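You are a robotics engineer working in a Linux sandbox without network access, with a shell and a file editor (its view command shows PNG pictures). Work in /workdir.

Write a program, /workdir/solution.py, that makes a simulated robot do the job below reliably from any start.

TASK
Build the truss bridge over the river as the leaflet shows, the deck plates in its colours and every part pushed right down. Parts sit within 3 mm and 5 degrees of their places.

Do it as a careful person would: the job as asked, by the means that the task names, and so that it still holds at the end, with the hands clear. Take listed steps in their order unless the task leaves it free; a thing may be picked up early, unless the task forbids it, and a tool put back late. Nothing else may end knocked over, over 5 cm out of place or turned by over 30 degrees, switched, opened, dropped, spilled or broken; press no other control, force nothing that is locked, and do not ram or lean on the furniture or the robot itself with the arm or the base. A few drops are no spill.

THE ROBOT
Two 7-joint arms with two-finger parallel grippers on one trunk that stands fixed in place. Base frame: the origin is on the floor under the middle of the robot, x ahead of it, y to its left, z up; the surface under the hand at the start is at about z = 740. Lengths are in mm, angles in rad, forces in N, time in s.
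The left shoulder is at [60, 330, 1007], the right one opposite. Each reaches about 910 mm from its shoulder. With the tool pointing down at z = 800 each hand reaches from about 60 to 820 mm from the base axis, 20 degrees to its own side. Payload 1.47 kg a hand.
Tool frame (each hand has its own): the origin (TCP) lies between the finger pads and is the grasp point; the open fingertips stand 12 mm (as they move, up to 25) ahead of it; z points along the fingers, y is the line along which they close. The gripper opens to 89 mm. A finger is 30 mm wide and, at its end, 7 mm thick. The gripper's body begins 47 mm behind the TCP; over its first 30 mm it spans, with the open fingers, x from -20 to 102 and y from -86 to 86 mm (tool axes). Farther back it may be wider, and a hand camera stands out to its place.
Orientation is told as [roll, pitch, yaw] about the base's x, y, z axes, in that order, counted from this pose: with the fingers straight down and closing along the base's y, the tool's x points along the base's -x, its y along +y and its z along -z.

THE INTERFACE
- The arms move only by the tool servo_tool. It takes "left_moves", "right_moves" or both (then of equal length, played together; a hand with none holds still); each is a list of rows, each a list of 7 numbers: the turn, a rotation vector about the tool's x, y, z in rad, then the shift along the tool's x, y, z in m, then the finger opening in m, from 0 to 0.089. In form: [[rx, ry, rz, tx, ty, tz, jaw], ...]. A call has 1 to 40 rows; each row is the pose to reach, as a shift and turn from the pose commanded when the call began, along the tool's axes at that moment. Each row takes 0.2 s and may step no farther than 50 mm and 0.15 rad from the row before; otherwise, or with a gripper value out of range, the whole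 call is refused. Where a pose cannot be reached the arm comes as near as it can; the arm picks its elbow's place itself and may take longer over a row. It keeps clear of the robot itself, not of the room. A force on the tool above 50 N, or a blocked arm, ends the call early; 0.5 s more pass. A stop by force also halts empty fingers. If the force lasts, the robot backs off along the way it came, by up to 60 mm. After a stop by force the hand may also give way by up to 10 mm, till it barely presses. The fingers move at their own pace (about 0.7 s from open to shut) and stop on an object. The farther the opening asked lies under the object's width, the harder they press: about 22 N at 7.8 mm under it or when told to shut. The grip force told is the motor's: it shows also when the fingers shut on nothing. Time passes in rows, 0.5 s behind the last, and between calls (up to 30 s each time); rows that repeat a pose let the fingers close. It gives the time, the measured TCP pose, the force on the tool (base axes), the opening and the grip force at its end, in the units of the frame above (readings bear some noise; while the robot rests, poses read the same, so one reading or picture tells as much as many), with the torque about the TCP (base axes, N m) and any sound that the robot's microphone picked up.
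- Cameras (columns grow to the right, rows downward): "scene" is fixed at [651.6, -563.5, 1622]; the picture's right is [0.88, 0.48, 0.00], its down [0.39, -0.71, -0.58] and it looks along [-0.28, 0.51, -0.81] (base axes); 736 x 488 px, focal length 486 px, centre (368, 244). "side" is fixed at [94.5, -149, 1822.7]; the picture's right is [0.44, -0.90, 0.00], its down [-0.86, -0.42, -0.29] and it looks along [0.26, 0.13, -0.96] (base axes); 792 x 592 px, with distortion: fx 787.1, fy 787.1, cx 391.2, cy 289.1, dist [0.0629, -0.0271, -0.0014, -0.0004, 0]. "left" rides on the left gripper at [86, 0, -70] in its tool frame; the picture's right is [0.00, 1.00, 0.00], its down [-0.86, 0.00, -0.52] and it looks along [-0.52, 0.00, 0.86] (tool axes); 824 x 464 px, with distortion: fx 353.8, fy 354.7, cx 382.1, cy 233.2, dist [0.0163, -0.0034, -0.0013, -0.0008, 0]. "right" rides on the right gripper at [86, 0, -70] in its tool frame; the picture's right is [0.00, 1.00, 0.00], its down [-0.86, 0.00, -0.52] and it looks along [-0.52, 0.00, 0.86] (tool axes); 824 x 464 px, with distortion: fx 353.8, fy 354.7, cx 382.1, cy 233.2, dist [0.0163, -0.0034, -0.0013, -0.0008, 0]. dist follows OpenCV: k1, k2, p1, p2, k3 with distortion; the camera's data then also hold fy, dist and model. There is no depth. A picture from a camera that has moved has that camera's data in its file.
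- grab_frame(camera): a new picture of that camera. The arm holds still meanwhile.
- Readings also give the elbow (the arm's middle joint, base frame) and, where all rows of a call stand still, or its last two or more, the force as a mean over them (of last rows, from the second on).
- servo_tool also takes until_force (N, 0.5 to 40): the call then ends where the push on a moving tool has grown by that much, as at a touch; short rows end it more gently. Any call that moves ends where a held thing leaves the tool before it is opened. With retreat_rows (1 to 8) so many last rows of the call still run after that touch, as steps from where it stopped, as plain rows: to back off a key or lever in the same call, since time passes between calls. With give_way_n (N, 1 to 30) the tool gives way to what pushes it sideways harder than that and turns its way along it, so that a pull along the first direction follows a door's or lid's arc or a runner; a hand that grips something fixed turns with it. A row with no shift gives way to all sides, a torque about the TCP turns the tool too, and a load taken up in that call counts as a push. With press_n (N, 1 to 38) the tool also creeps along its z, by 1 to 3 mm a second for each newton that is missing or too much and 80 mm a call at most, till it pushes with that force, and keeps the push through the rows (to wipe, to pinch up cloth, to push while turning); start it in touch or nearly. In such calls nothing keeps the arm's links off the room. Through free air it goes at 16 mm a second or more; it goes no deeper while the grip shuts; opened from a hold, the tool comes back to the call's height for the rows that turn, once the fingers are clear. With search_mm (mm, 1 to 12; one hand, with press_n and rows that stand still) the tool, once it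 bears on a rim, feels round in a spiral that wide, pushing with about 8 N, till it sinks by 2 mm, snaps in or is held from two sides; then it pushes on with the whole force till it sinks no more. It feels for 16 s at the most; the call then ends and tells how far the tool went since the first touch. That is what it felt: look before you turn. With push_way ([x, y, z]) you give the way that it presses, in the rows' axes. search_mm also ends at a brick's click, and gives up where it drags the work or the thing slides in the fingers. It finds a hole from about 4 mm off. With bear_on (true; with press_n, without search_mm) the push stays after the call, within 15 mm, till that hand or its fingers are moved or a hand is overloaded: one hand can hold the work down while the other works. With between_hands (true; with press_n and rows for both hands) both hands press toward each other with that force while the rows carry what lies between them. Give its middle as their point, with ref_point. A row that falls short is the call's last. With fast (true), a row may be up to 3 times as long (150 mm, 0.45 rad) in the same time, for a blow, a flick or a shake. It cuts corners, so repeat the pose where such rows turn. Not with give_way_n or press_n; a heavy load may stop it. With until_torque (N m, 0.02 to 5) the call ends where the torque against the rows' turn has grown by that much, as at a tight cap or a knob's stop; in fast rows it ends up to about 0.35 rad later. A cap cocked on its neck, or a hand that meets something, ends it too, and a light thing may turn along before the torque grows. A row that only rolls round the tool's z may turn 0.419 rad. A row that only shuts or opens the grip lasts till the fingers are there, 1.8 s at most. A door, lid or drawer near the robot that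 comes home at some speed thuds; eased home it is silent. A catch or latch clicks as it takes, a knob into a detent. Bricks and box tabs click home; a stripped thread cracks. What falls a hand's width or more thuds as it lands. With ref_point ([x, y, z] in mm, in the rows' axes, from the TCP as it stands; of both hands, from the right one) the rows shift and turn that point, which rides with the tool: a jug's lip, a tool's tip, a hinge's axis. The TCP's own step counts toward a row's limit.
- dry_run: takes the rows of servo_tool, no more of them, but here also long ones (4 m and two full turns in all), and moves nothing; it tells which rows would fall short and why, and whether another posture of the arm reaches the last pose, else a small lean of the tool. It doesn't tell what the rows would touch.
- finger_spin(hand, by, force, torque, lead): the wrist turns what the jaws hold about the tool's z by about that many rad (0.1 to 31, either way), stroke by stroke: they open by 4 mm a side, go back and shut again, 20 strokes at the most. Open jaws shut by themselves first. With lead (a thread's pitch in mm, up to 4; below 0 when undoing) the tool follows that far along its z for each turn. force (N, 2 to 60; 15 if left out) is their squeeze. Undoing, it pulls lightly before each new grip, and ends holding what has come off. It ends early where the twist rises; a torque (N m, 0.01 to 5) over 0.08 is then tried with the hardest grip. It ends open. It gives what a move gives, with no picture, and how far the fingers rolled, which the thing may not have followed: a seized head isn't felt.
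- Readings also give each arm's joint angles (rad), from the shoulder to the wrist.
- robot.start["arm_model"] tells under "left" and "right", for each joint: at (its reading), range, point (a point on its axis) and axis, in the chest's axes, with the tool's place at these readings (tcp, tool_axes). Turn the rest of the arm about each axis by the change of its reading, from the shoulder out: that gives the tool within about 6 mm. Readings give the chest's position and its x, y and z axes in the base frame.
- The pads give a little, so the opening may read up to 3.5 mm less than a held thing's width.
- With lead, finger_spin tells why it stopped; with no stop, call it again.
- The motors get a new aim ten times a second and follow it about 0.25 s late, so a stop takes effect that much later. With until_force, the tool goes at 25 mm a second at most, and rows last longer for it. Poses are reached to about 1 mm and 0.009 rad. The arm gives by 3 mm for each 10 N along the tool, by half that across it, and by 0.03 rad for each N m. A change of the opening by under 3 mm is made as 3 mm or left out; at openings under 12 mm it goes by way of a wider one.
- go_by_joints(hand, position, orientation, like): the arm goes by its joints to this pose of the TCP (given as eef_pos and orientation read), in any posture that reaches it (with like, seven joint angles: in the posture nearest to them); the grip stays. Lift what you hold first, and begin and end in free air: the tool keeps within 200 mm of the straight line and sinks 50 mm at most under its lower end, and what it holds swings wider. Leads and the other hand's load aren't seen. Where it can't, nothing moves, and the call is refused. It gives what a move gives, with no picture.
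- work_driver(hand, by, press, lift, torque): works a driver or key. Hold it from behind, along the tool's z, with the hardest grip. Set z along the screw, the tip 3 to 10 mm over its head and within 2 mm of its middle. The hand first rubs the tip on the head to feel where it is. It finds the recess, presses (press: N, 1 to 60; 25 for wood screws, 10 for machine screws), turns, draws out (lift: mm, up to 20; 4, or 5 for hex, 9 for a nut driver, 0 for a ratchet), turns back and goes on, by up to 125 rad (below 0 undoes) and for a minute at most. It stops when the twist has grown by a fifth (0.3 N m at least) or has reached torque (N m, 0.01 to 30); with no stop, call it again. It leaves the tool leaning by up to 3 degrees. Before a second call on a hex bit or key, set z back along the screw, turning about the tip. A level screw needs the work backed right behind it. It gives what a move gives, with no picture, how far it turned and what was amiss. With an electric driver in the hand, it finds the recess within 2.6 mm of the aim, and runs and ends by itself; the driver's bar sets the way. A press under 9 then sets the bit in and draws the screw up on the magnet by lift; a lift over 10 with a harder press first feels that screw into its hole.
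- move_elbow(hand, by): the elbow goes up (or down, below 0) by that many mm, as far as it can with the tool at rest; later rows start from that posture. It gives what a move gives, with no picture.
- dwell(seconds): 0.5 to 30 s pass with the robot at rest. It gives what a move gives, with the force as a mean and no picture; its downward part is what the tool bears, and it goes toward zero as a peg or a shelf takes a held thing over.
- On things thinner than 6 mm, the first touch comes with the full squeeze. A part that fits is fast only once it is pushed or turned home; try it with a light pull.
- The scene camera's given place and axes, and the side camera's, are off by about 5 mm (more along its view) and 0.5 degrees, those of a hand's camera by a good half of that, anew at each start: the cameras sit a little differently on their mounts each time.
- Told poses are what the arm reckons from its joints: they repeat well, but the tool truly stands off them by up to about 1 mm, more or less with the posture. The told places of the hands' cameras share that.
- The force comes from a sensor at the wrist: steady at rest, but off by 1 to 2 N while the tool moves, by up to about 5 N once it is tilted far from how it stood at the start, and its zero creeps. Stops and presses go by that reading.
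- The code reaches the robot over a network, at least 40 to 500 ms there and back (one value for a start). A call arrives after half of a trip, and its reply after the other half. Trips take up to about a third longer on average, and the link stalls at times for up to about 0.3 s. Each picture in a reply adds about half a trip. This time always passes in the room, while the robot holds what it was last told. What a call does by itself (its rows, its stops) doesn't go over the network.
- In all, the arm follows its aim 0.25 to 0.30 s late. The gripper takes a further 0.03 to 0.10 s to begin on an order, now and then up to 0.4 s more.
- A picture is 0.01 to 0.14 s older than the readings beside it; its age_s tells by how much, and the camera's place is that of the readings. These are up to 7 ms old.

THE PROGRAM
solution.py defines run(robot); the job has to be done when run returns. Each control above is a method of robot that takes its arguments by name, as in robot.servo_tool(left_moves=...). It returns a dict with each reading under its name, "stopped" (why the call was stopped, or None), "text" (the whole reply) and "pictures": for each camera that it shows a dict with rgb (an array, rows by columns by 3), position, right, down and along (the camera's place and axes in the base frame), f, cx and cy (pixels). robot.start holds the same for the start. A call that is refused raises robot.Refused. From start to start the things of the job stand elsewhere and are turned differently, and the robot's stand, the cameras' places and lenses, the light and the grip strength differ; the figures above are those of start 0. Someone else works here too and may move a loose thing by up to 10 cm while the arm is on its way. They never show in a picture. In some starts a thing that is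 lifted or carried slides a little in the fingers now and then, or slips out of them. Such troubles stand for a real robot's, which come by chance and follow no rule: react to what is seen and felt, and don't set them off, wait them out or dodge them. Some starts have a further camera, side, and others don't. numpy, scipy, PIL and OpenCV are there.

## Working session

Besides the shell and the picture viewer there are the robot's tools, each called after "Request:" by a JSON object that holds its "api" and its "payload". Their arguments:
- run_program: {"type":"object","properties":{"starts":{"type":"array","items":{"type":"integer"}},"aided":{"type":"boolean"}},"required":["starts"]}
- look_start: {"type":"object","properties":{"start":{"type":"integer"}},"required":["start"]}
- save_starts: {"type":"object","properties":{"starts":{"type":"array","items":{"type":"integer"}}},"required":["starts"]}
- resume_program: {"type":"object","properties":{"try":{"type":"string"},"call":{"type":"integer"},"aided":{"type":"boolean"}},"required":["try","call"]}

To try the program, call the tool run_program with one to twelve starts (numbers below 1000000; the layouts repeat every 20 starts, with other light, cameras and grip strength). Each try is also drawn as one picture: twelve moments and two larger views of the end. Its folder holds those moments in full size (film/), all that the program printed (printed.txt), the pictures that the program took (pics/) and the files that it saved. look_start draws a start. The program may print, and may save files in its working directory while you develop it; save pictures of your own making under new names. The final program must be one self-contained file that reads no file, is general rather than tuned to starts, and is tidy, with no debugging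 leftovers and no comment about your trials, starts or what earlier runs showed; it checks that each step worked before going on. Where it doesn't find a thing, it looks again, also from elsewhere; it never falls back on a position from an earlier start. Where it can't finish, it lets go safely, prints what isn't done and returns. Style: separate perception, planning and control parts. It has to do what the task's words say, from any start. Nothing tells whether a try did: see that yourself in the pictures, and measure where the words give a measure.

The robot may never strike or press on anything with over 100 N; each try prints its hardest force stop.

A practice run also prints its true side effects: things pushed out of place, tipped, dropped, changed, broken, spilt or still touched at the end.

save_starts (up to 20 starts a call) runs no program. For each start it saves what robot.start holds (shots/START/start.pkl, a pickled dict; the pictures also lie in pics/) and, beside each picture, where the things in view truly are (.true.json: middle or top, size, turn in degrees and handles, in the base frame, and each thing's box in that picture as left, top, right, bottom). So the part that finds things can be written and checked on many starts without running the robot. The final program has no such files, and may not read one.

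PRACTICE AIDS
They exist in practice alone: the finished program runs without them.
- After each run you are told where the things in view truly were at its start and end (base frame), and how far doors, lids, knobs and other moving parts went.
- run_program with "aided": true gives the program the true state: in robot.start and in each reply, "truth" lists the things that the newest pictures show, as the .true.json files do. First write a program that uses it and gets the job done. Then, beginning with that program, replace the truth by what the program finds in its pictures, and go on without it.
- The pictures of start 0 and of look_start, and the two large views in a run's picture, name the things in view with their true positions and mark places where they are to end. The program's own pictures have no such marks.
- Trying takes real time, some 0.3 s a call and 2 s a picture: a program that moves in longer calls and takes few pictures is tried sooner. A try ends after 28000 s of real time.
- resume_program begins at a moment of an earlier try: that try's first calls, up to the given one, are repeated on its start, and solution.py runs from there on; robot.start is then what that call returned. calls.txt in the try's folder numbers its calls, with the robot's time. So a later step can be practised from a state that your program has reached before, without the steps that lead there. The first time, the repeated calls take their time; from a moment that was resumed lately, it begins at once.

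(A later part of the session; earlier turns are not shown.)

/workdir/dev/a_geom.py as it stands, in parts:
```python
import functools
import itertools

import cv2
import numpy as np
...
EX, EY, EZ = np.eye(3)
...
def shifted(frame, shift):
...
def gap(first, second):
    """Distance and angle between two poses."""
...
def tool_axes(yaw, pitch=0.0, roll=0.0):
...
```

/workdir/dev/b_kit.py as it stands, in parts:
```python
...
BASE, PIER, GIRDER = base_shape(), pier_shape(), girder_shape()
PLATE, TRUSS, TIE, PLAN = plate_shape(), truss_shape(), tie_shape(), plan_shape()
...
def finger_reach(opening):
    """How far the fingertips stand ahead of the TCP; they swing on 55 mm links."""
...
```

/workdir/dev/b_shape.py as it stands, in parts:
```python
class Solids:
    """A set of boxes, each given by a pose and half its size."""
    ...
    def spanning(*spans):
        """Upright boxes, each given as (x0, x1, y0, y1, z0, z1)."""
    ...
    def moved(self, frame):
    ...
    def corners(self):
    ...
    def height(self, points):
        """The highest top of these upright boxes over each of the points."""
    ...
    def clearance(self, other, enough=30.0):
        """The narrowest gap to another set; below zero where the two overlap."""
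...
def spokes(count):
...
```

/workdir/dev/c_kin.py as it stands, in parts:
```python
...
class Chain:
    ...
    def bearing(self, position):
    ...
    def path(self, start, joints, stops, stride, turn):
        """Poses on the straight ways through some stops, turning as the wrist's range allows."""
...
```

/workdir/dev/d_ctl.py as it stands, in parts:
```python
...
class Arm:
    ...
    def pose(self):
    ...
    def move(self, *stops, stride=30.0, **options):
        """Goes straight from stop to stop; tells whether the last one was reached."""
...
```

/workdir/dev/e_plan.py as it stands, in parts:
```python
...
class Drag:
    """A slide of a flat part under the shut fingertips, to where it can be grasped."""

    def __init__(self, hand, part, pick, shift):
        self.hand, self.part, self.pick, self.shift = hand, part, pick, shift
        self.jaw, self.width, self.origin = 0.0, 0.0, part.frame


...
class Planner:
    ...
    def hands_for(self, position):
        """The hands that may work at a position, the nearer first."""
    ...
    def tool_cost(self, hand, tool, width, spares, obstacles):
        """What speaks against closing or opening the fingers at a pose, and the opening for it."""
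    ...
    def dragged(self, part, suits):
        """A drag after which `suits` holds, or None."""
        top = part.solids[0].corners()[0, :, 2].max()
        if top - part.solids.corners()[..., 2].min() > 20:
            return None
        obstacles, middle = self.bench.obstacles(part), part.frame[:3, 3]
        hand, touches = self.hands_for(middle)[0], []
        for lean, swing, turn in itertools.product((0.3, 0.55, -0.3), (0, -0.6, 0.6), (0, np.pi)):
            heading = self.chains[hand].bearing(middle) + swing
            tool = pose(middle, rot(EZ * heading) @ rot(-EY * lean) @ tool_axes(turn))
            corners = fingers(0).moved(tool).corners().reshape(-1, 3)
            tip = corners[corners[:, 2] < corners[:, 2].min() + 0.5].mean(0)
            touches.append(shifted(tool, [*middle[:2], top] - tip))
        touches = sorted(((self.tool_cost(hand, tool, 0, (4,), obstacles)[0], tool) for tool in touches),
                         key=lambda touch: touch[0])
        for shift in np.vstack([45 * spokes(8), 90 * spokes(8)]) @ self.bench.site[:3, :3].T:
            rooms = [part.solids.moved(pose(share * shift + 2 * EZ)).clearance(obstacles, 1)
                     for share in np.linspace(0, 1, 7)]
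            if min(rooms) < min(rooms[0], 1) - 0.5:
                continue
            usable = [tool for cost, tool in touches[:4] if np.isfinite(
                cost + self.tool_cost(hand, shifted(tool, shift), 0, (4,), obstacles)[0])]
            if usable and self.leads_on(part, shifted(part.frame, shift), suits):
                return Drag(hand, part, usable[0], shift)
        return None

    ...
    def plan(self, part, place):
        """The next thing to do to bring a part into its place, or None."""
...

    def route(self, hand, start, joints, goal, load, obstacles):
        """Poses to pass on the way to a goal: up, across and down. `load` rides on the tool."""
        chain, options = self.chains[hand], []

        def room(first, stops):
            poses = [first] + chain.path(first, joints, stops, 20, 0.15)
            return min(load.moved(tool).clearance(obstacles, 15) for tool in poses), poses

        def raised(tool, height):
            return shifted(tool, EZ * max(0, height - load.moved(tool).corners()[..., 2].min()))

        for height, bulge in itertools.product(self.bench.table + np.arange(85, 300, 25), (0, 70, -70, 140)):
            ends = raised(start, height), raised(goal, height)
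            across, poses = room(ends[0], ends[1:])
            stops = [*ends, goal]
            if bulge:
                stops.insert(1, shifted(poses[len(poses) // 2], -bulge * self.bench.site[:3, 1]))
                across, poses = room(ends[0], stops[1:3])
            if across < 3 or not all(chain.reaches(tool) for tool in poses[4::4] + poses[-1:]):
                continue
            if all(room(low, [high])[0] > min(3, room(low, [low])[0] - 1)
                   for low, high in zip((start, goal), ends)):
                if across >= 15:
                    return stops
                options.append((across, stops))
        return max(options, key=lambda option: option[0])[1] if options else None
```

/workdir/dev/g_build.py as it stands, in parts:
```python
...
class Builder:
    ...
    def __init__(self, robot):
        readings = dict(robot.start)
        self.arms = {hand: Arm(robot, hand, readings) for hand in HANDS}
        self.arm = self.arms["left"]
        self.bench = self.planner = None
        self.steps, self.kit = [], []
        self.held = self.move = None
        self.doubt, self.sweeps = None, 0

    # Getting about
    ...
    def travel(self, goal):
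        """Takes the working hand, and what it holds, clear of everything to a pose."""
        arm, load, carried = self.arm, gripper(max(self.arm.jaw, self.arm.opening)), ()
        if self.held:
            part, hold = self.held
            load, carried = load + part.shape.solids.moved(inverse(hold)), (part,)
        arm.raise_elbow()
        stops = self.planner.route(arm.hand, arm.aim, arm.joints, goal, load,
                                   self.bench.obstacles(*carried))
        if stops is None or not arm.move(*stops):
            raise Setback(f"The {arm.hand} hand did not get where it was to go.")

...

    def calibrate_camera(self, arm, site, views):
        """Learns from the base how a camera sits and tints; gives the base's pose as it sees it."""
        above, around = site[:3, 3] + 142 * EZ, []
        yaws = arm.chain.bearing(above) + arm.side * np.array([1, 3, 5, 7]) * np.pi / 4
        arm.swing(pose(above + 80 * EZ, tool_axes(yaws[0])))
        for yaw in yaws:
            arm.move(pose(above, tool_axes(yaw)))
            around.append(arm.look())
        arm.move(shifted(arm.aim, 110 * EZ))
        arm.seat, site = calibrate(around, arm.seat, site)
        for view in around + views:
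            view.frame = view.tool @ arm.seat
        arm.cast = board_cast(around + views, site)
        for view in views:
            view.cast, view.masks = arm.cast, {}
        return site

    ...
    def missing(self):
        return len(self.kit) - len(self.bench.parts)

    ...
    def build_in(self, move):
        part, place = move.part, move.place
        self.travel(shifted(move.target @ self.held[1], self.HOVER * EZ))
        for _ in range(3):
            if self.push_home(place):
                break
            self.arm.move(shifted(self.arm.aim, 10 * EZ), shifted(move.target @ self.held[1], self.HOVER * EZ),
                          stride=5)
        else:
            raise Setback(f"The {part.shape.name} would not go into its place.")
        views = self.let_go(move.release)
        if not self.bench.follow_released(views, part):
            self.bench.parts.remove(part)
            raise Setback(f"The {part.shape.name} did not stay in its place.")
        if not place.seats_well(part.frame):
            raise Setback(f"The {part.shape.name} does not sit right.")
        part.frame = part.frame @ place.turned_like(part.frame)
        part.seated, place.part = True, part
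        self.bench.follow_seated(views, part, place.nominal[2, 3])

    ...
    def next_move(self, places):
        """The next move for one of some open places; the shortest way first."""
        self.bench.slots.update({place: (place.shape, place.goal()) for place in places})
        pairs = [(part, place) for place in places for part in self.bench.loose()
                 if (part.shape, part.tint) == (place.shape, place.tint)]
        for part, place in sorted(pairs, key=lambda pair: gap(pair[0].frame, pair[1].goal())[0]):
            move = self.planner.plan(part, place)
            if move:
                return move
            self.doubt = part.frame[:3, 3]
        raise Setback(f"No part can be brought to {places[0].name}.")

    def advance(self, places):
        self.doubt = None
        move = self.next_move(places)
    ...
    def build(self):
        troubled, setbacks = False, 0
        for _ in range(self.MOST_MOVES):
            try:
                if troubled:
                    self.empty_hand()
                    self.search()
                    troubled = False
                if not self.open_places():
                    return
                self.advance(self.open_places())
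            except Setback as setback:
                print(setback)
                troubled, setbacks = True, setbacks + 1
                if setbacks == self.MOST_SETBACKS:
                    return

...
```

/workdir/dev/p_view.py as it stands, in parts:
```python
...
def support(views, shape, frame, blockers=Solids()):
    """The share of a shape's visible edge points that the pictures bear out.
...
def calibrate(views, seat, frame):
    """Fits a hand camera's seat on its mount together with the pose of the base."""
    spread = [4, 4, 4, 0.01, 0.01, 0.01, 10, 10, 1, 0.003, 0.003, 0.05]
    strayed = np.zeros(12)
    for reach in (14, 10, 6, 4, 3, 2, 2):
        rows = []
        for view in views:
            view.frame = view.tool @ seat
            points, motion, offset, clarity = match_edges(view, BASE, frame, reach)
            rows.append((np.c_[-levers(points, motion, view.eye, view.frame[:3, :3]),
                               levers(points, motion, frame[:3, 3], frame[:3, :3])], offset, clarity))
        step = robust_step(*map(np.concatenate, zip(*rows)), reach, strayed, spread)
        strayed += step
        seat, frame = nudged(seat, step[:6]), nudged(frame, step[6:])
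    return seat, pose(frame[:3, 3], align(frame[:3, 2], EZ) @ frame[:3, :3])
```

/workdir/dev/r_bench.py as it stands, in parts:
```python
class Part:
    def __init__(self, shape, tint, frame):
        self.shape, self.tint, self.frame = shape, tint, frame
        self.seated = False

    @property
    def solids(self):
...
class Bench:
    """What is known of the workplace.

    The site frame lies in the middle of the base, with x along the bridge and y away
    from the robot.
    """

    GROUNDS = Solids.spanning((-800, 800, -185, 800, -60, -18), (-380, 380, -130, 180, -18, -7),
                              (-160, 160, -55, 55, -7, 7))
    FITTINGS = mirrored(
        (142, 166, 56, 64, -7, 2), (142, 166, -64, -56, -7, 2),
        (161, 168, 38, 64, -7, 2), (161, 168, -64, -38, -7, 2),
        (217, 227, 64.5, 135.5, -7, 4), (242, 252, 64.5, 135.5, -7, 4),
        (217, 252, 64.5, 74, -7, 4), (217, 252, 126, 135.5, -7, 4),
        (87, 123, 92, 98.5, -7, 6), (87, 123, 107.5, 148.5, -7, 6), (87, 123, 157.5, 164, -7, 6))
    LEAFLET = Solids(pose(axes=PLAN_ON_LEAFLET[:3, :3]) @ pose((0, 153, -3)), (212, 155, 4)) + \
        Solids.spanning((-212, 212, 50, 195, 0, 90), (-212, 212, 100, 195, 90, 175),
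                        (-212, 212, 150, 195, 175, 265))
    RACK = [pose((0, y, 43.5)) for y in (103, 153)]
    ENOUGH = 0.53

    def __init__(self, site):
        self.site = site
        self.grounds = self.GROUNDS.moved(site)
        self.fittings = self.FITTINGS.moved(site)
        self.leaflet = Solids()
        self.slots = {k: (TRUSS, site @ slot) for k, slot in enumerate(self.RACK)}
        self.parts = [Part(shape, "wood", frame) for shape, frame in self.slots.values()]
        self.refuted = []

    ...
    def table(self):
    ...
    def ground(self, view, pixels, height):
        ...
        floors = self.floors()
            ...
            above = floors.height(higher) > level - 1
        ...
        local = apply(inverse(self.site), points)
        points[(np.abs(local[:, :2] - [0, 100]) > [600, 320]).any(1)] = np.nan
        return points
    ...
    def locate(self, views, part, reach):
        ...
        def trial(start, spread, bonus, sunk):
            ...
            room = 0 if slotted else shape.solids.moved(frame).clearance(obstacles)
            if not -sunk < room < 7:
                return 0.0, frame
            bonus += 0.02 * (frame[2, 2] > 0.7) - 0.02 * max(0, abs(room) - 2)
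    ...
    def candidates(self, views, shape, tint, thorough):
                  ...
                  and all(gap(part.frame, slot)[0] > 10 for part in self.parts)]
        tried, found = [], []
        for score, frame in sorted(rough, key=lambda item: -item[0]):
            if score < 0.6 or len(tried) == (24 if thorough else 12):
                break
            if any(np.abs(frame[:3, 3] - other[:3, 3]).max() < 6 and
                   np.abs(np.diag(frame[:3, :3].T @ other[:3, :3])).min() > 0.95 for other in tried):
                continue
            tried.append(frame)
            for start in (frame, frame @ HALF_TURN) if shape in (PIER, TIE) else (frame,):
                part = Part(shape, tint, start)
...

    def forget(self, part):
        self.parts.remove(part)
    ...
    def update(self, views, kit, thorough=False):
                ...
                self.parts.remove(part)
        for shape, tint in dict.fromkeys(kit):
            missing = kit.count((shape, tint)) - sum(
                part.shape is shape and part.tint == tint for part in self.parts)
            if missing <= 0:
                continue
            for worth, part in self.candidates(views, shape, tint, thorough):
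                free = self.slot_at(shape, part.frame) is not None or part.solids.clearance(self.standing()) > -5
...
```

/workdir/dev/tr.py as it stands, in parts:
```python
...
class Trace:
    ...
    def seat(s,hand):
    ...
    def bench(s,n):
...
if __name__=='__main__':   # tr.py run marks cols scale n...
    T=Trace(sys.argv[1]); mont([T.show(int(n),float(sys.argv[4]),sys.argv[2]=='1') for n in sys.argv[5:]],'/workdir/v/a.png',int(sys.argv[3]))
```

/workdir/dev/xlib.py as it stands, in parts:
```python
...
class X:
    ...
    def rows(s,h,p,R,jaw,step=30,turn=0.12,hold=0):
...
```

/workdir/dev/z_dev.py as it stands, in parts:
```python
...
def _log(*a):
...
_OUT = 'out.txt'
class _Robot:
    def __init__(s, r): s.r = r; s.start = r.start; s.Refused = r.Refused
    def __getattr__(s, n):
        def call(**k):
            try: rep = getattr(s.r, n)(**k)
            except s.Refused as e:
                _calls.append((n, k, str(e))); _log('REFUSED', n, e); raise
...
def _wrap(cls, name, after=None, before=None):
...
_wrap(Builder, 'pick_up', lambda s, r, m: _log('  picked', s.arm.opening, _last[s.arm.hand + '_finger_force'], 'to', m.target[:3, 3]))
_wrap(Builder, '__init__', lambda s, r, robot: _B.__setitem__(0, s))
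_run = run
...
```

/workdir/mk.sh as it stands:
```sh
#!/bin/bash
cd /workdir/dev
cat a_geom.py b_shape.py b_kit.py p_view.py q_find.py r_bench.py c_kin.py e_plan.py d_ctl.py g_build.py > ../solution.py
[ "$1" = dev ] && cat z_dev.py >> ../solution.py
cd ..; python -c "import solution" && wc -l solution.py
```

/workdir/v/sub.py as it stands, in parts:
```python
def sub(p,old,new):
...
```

```bash
cd /workdir && export OMP_NUM_THREADS=1 OPENBLAS_NUM_THREADS=1; rm -rf dev_bak6; cp -r dev dev_bak6; cat v/sub.py; grep -h " cpu " runs/012_start*/out.txt; cat > v/ed1.py <<'E'
import sys; sys.path.insert(0,'/workdir/v')
from sub import *
sub('p_view','''    """Fits a hand camera's seat on its mount together with the pose of the base."""
    spread = [4, 4, 4, 0.01, 0.01, 0.01, 10, 10, 1, 0.003, 0.003, 0.05]''','''    """Fits a hand camera's seat together with the pose of the base, whose height is known."""
    spread = [4, 4, 4, 0.01, 0.01, 0.01, 10, 10, 0.05, 0.003, 0.003, 0.05]''')
sub('r_bench','''        self.seated = False
''','''        self.seated = self.stuck = False
''')
sub('r_bench','''(-800, 800, -185, 800, -60, -18)''','''(-800, 800, -172, 800, -60, -18)''')
sub('r_bench','''    LEAFLET = ''','''    # Room is left for what belongs to the work at the neighbouring places of the table.
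    NEIGHBOURS = Solids.spanning((-660, -449, 96, 332, -18, 23), (-660, -440, 366, 590, -18, 85),
                                 (476, 1000, 270, 336, -18, 108), (630, 1050, 380, 600, -18, 250))
    LEAFLET = ''')
sub('r_bench','''self.fittings = self.FITTINGS.moved(site)''','''self.fittings = (self.FITTINGS + self.NEIGHBOURS).moved(site)''')
sub('r_bench','''        points[(np.abs(local[:, :2] - [0, 100]) > [600, 320]).any(1)] = np.nan''','''        points[(np.abs(local[:, :2] - [0, 170]) > [600, 345]).any(1)] = np.nan''')
sub('r_bench','''            if not -sunk < room < 7:
''','''            if not -sunk < room < 7 or np.isinf(self.grounds.height(frame[None, :3, 3])[0]):
''')
sub('r_bench','''        tried, found = [], []
        for score, frame in sorted(rough, key=lambda item: -item[0]):
            if score < 0.6 or len(tried) == (24 if thorough else 12):
                break
            if any(np.abs(frame[:3, 3] - other[:3, 3]).max() < 6 and
                   np.abs(np.diag(frame[:3, :3].T @ other[:3, :3])).min() > 0.95 for other in tried):
                continue
            tried.append(frame)
''','''        tried, found, trials_left = [], [], 24 if thorough else 10
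        for score, frame in sorted(rough, key=lambda item: -item[0]):
            if score < 0.6 or not trials_left:
                break
            rivals = [gap(part.frame, frame)[0] for worth, part in found
                      if worth > self.ENOUGH and part.solids.clearance(shape.solids.moved(frame)) < 0]
            if min(rivals, default=0) > 15 or any(
                    np.abs(frame[:3, 3] - other[:3, 3]).max() < 6 and
                    np.abs(np.diag(frame[:3, :3].T @ other[:3, :3])).min() > 0.95 for other in tried):
                continue
            tried.append(frame)
            trials_left -= not rivals
''')
sub('r_bench','''    def forget(self, part):''','''    def lacking(self, kit):
        """How many parts of each kind are yet to be found. One that can't be moved may be a mirage."""
        found = Counter((part.shape, part.tint) for part in self.parts if not part.stuck)
        return Counter(kit) - found

    def forget(self, part):''')
sub('r_bench','''        for shape, tint in dict.fromkeys(kit):
            missing = kit.count((shape, tint)) - sum(
                part.shape is shape and part.tint == tint for part in self.parts)
            if missing <= 0:
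                continue
''','''        for (shape, tint), missing in self.lacking(kit).items():
''')
sub('a_geom','''import itertools
''','''import itertools
from collections import Counter
''')
sub('g_build','''    def calibrate_camera(self, arm, site, views):
        """Learns from the base how a camera sits and tints; gives the base's pose as it sees it."""
        above, around = site[:3, 3] + 142 * EZ, []
        yaws = arm.chain.bearing(above) + arm.side * np.array([1, 3, 5, 7]) * np.pi / 4
        arm.swing(pose(above + 80 * EZ, tool_axes(yaws[0])))
''','''    def feel_height(self, arm, site):
        """Touches the base with the shut fingers; gives its pose at the height that was felt."""
        reach, arm.jaw = finger_reach(0) + BASE.size[2] / 2, 0.0
        touch = pose(site[:3, 3] + reach * EZ, arm.aim[:3, :3])
        arm.move(shifted(touch, 70 * EZ))
        arm.move(shifted(touch, 12 * EZ), stride=5, until_force=5)
        arm.move(shifted(touch, -12 * EZ), stride=2, until_force=4)
        rise = arm.pose[2, 3] - touch[2, 3]
        arm.move(shifted(arm.aim, 40 * EZ))
        arm.jaw = 89.0
        return shifted(site, rise * EZ) if abs(rise) < 10 else site

    def calibrate_camera(self, arm, site, views):
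        """Learns from the base how a camera sits and tints; gives the base's pose as it sees it."""
        above, around = site[:3, 3] + 142 * EZ, []
        yaws = arm.chain.bearing(above) + arm.side * np.array([1, 3, 5, 7]) * np.pi / 4
        arm.swing(pose(above + 80 * EZ, tool_axes(yaws[0])))
        site = self.feel_height(arm, site)
''')
sub('g_build','''        return len(self.kit) - len(self.bench.parts)''','''        return bool(self.bench.lacking(self.kit))''')
sub('g_build','''        stops = self.planner.route(arm.hand, arm.aim, arm.joints, goal, load,
                                   self.bench.obstacles(*carried))''','''        stops = self.planner.route(arm.hand, arm.aim, arm.joints, goal, load, self.bench.obstacles(*carried),
                                   50 if self.held and not self.missing() else 90)''')
sub('e_plan','''    def route(self, hand, start, joints, goal, load, obstacles):''','''    def route(self, hand, start, joints, goal, load, obstacles, lowest):''')
sub('e_plan','''np.arange(85, 300, 25), (0, 70, -70, 140)):''','''np.arange(lowest, 300, 20), (0, 70, -70, 140)):''')
sub('g_build','''            move = self.planner.plan(part, place)
            if move:
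                return move
            self.doubt = part.frame[:3, 3]
        raise''','''            move = self.planner.plan(part, place)
            if move:
                part.stuck, self.halts = False, 0
                return move
        for part, _ in pairs:
            part.stuck, self.doubt = True, part.frame[:3, 3]
        self.halts += 1
        raise''')
sub('g_build','''        self.doubt, self.sweeps = None, 0
''','''        self.doubt, self.sweeps, self.halts = None, 0, 0
''')
sub('g_build','''        part.seated, place.part = True, part
''','''        part.seated, place.part, self.sweeps = True, part, 0
''')
sub('g_build','''        troubled, setbacks = False, 0
''','''        troubled, setbacks = self.missing(), 0
''')
sub('g_build','''                if setbacks == self.MOST_SETBACKS:''','''                if setbacks == self.MOST_SETBACKS or self.halts > self.MOST_SWEEPS:''')
sub('e_plan','''        top = part.solids[0].corners()[0, :, 2].max()
        if top - part.solids.corners()[..., 2].min() > 20:
            return None
        obstacles, middle = self.bench.obstacles(part), part.frame[:3, 3]
        hand, touches = self.hands_for(middle)[0], []
        for lean, swing, turn in itertools.product((0.3, 0.55, -0.3), (0, -0.6, 0.6), (0, np.pi)):''','''        obstacles, middle = self.bench.obstacles(part), part.frame[:3, 3]
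        if part.shape is TRUSS:
            return None
        central = np.linalg.norm(part.solids.frames[:, :2, 3] - middle[:2], axis=1) < 12
        top = part.solids.corners()[central, :, 2].max()
        hand, touches = self.hands_for(middle)[0], []
        for lean, swing, turn in itertools.product((0.3, 0.55, -0.3, 0.85), (0, -0.6, 0.6), (0, np.pi)):''')
sub('e_plan','''np.vstack([45 * spokes(8), 90 * spokes(8)]) @''','''np.vstack([far * spokes(8) for far in (45, 90, 140)]) @''')
sub('e_plan','''"""A slide of a flat part under''','''"""A slide of a part under''')
E
python v/ed1.py && ./mk.sh dev && cat v/t8.py
```

```text
def sub(p,old,new):
    p='/workdir/dev/'+p+'.py'; s=open(p).read(); assert s.count(old)==1,(p,old,s.count(old)); open(p,'w').write(s.replace(old,new))
def between(p,a,b,new):
    p='/workdir/dev/'+p+'.py'; s=open(p).read(); assert s.count(a)==1,(p,a,s.count(a)); i=s.index(a); j=s.index(b,i+1) if b else len(s); open(p,'w').write(s[:i]+new+s[j:])
 794.0 #372 cpu 130
 781.9 #425 cpu 106
 845.9 #387 cpu 219
 818.5 #425 cpu 134
 772.5 #367 cpu 79
 544.5 #315 cpu 72
 568.2 #316 cpu 71
 295.8 #110 cpu 136
 666.2 #342 cpu 79
 705.5 #348 cpu 97
1361.3 #547 cpu 327
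 617.0 #330 cpu 71
2008 solution.py
# offline planner test on the true layouts
import sys,time,json; sys.path.insert(0,'dev'); sys.path.insert(0,'.')
from data import *
use(globals(),'a_geom','b_shape','b_kit','p_view','q_find','r_bench','c_kin','e_plan')
def world(s):
    S=pickle.load(open(f'shots/{s}/start.pkl','rb')); seen={}
    ch={h:Chain(S['arm_model'][h],pose(S['chest position'],np.array(S['chest axes']).T)) for h in HANDS}
    for f in glob.glob(f'shots/{s}/pics/*.true.json'):
        T=json.load(open(f)); T=T if isinstance(T,list) else T.get('things',T)
        for t in T: seen[t['name'],tuple(t['centre'])]=t
    T=list(seen.values()); B=pose([t for t in T if t['name']=='river base'][0]['centre'],rot(-EZ*np.pi/2))
    b=Bench(B); b.parts=[]; lf=pickle.load(open('v/leaflets.pkl','rb')).get(s); b.leaflet=b.LEAFLET.moved(pose([*lf['centre'][:2],740],rot(EZ*np.radians(lf['yaw'])))@pose([0,-96.5,0]) if lf else B@pose((0,203,-18)))
    for t in T:
        if t['name'] not in NAME or t['name']=='river base': continue
        sh=globals()[NAME[t['name']]]; f=true_pose(t)
        if sh is TRUSS: f[2,3]+=37.5
        if t['tilt']>60: f=f@pose(axes=rot(EX*np.pi/2))
        elif t['tilt']>3:
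            sl=b.slope(sh,f)
            if np.linalg.norm(sl)>0.01: f[:3,:3]=rot(unit(sl)*np.radians(t['tilt']))@f[:3,:3]
            f[2,3]-=min(0,sh.solids.moved(f).clearance(b.grounds))
        b.parts.append(Part(sh,'wood',f))
    for side in(1,-1):
        for p,c in zip(sorted([p for p in b.parts if p.shape is PLATE],key=lambda p:side*p.frame[1,3])[:3],PLATE_TINTS): p.tint=c
    return b,ch
if __name__=='__main__':
  for s in range(int(sys.argv[1]),20,int(sys.argv[2])):
    b,ch=world(s); P=Planner(b,ch); out=[]; t0=time.time(); tr=0
    for step in building_steps(Part(BASE,None,b.site),['red','yellow','blue','blue','yellow','red']):
        for place in step:
            part=min([p for p in b.loose() if p.shape is place.shape and p.tint==place.tint],key=lambda p:gap(p.frame,place.goal())[0])
            txt=''
            for k in range(5):
                m=P.plan(part,place)
                if isinstance(m,Drag): txt+=' DRAG%s %s'%(m.shift,m.pick[:3,2]); part.frame=shifted(part.frame,m.shift); continue
                if m is None: txt+=' NONE@%s'%apply(inverse(b.site),part.frame[:3,3]).round(); part.frame=place.goal(); break
                e=m.target@m.grasp.hold; t1=time.time()
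                load=gripper(m.grasp.width)+part.shape.solids.moved(inverse(m.grasp.hold))
                r=P.route(m.hand,shifted(m.pick,30*EZ),ch[m.hand].posture(m.pick),shifted(e,30*EZ),load,b.obstacles(part)); tr+=time.time()-t1
                lean=lambda T:round(np.degrees(np.arccos(-T[2,2])))
                if k or not m.place or lean(e)>3 or r is None or m.grasp.cost>2.2 or m.jaw-m.grasp.width<10: txt+=' [%s %d>%d w%.0f+%.0f c%.1f %s]'%(m.hand[0],lean(m.pick),lean(e),m.grasp.width,m.jaw-m.grasp.width,m.grasp.cost,'NOROUTE' if r is None else '')
                part.frame=m.target
                if m.place: break
            part.frame=place.goal(); part.seated=True; place.part=part
            if txt: out.append(part.shape.name+txt)
    print(s,'%.0fs/%.0fs'%(time.time()-t0,tr),'; '.join(out),flush=True)
```

```bash
cd /workdir && export OMP_NUM_THREADS=1 OPENBLAS_NUM_THREADS=1; cat > v/ed2.py <<'E'
import sys; sys.path.insert(0,'/workdir/v')
from sub import *
sub('z_dev','''            try: rep = getattr(s.r, n)(**k)
''','''            dropping = n == 'servo_tool' and _sabotage(k)
            try:
                rep = getattr(s.r, n)(**k)
                if dropping: rep['stopped'] = 'INJECTED: the held thing left the tool; the commanded pose is now the measured one'
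''')
sub('z_dev','''class _Robot:
''','''_DROPS = dict(pier=0.15, girder=0.3, plate=0.12, truss=0.55, tie=0.5); _armed = []; _dropped = []; _rng = []
def _arm_drop(s, move):
    if not _rng: _rng.append(np.random.default_rng(int(1000 * abs(s.arms['left'].cast[0] + s.arms['right'].seat[0, 3])) % 99991))
    r, name = _rng[0], move.part.shape.name; _armed.clear()
    if r.random() < _DROPS.get(name, 0) and _dropped.count(name) < (2 if name in ('plate', 'tie') else 1): _armed.extend([0 if r.random() < 0.12 else 1, r.random(), name, move.width])
def _sabotage(k):
    if not _armed or not _B[0].held: return False
    key = [a for a in k if a.endswith('_moves')][0]; rows = k[key]
    if np.abs(np.array(rows)[:, :6]).max() < 1e-4: return False
    if _armed[0]: _armed[0] -= 1; return False
    cut = int(_armed[1] * len(rows)); wide = min(89, _armed[3] + 14) / 1000
    k[key] = rows[:cut] + [[*rows[min(cut + i, len(rows) - 1)][:6], wide] for i in (0, 1, 2)]
    k[key] = k[key][:40]; _log('DROP', _armed[2], cut, 'of', len(rows)); _dropped.append(_armed[2]); _armed.clear(); return True
class _Robot:
''')
sub('z_dev','''_wrap(Builder, '__init__',''','''_wrap(Builder, 'pick_up', None, _arm_drop)
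_wrap(Builder, 'feel_height', lambda s, r, arm, site: _log('felt %.1f (seen %.1f)' % (r[2, 3], site[2, 3])))
_calibrate = calibrate
def calibrate(views, seat, frame):
    r = _calibrate(views, seat, frame); _log('support %.2f' % support(views, BASE, r[1])); return r
_wrap(Builder, '__init__',''')
E
python v/ed2.py && ./mk.sh dev && sed -i 's/load,b.obstacles(part)); tr/load,b.obstacles(part),50); tr/' v/t8.py && (python v/t8.py 0 2 > v/o0.txt & python v/t8.py 1 2 > v/o1.txt; wait; sort -n v/o0.txt v/o1.txt | cut -c1-330)
```

```text
2029 solution.py
0 6s/2s girder [l 0>0 w46+9 c1.2 ]; plate [r 9>15 w50+18 c2.7 ]; tie [l 15>15 w12+18 c1.4 ]; tie [r 0>0 w12+18 c3.7 ]
1 4s/2s girder [l 0>0 w46+9 c1.2 ]; tie [l 0>0 w12+9 c0.7 ]
2 4s/2s girder [l 0>0 w46+9 c1.2 ]; tie [r 15>15 w12+9 c3.0 ] [r 0>0 w12+18 c0.7 ]
3 6s/2s girder [r 0>0 w46+9 c1.2 ]; plate [r 6>15 w42+18 c3.0 ] [r 0>0 w50+18 c1.2 ]; tie [l 0>0 w12+9 c1.9 ]; tie [r 15>15 w12+9 c1.4 ]
4 4s/2s girder [l 0>0 w46+9 c1.2 ]; plate [r 15>15 w50+18 c3.2 ]; tie [l 0>0 w12+9 c2.1 ] [l 0>0 w12+18 c0.7 ]; tie [r 15>15 w12+18 c1.4 ]
5 3s/2s girder [l 25>0 w46+18 c2.3 ]; tie [l 0>0 w12+9 c1.9 ]; tie [r 15>15 w12+18 c2.3 ]
6 8s/2s pier [l 30>60 w49+18 c3.0 ] [l 45>45 w32+18 c2.1 ]; pier [r 45>45 w40+18 c4.2 ] [r 60>30 w32+18 c2.6 ]; girder [r 0>0 w46+9 c1.2 ]; tie [l 30>30 w12+18 c3.8 ] [l 0>0 w12+18 c0.7 ]
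7 4s/2s pier [r 45>45 w40+18 c5.2 ] [r 60>30 w32+18 c2.6 ]; girder [l 0>0 w46+9 c1.2 ]
8 6s/2s girder [r 0>0 w46+9 c1.2 ]; plate [r 0>0 w42+18 c2.0 ] [r 0>0 w50+18 c1.2 ]; tie [r 15>15 w12+9 c3.2 ]; tie [l 0>0 w12+18 c3.7 ]
9 7s/2s pier [l 30>60 w49+18 c3.7 ] [l 30>60 w32+18 c1.6 ] [l 0>0 w32+18 c0.5 ]; girder [l 0>0 w46+9 c1.2 ]
10 4s/2s girder [r 0>0 w46+9 c1.2 ]; tie [l 15>15 w12+9 c3.6 ] [l 0>0 w12+18 c0.7 ]; tie [r 15>15 w12+18 c1.4 ]
11 13s/2s girder [l 0>0 w46+9 c1.2 ]; plate DRAG[ 0. 45.  0.] [ 0.6  -0.45 -0.66] [l 15>15 w50+18 c2.5 ]
12 2s/2s girder [l 0>0 w46+9 c1.2 ]; tie [l 0>0 w12+9 c0.7 ]
13 2s/2s 
14 114s/2s tie [l 0>0 w16+18 c2.3 ] [l 30>60 w16+18 c3.7 ] [l 60>30 w12+18 c4.7 ] [l 0>0 w12+18 c0.7 ]
15 4s/2s pier [r 60>30 w40+18 c4.2 ] [r 60>30 w32+18 c2.6 ]; girder [l 0>0 w46+9 c1.2 ]; tie [r 45>30 w12+18 c2.4 ]
16 7s/2s plate [l 15>15 w50+18 c2.5 ]; plate [l 0>0 w50+9 c1.2 ]; tie [r 0>0 w16+9 c3.7 ] [r 45>45 w16+18 c4.3 ] [r 45>45 w12+18 c3.5 ] [r 0>0 w12+18 c0.7 ]
17 3s/2s girder [l 0>0 w46+9 c1.2 ]; tie [r 0>0 w12+9 c0.7 ]
18 2s/2s girder [l 0>0 w46+9 c1.2 ]; tie [l 15>15 w12+18 c1.4 ]
19 6s/2s pier [l 0>0 w49+18 c2.3 ] [l 60>30 w49+18 c4.3 ] [l 60>30 w32+18 c2.6 ]; girder [l 0>0 w46+9 c1.2 ]
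```

```bash
cd /workdir && python - <<'E'
import sys; sys.path.insert(0,'/workdir/v')
from sub import *
sub('e_plan','''        touches = sorted(((self.tool_cost(hand, tool, 0, (4,), obstacles)[0], tool) for tool in touches),
                         key=lambda touch: touch[0])''','''        touches = sorted(((self.tool_cost(hand, tool, 0, (4,), obstacles)[0] + 2 * tool[2, 2], tool)
                          for tool in touches), key=lambda touch: touch[0])''')
E
./mk.sh dev
```

```text
2029 solution.py
```

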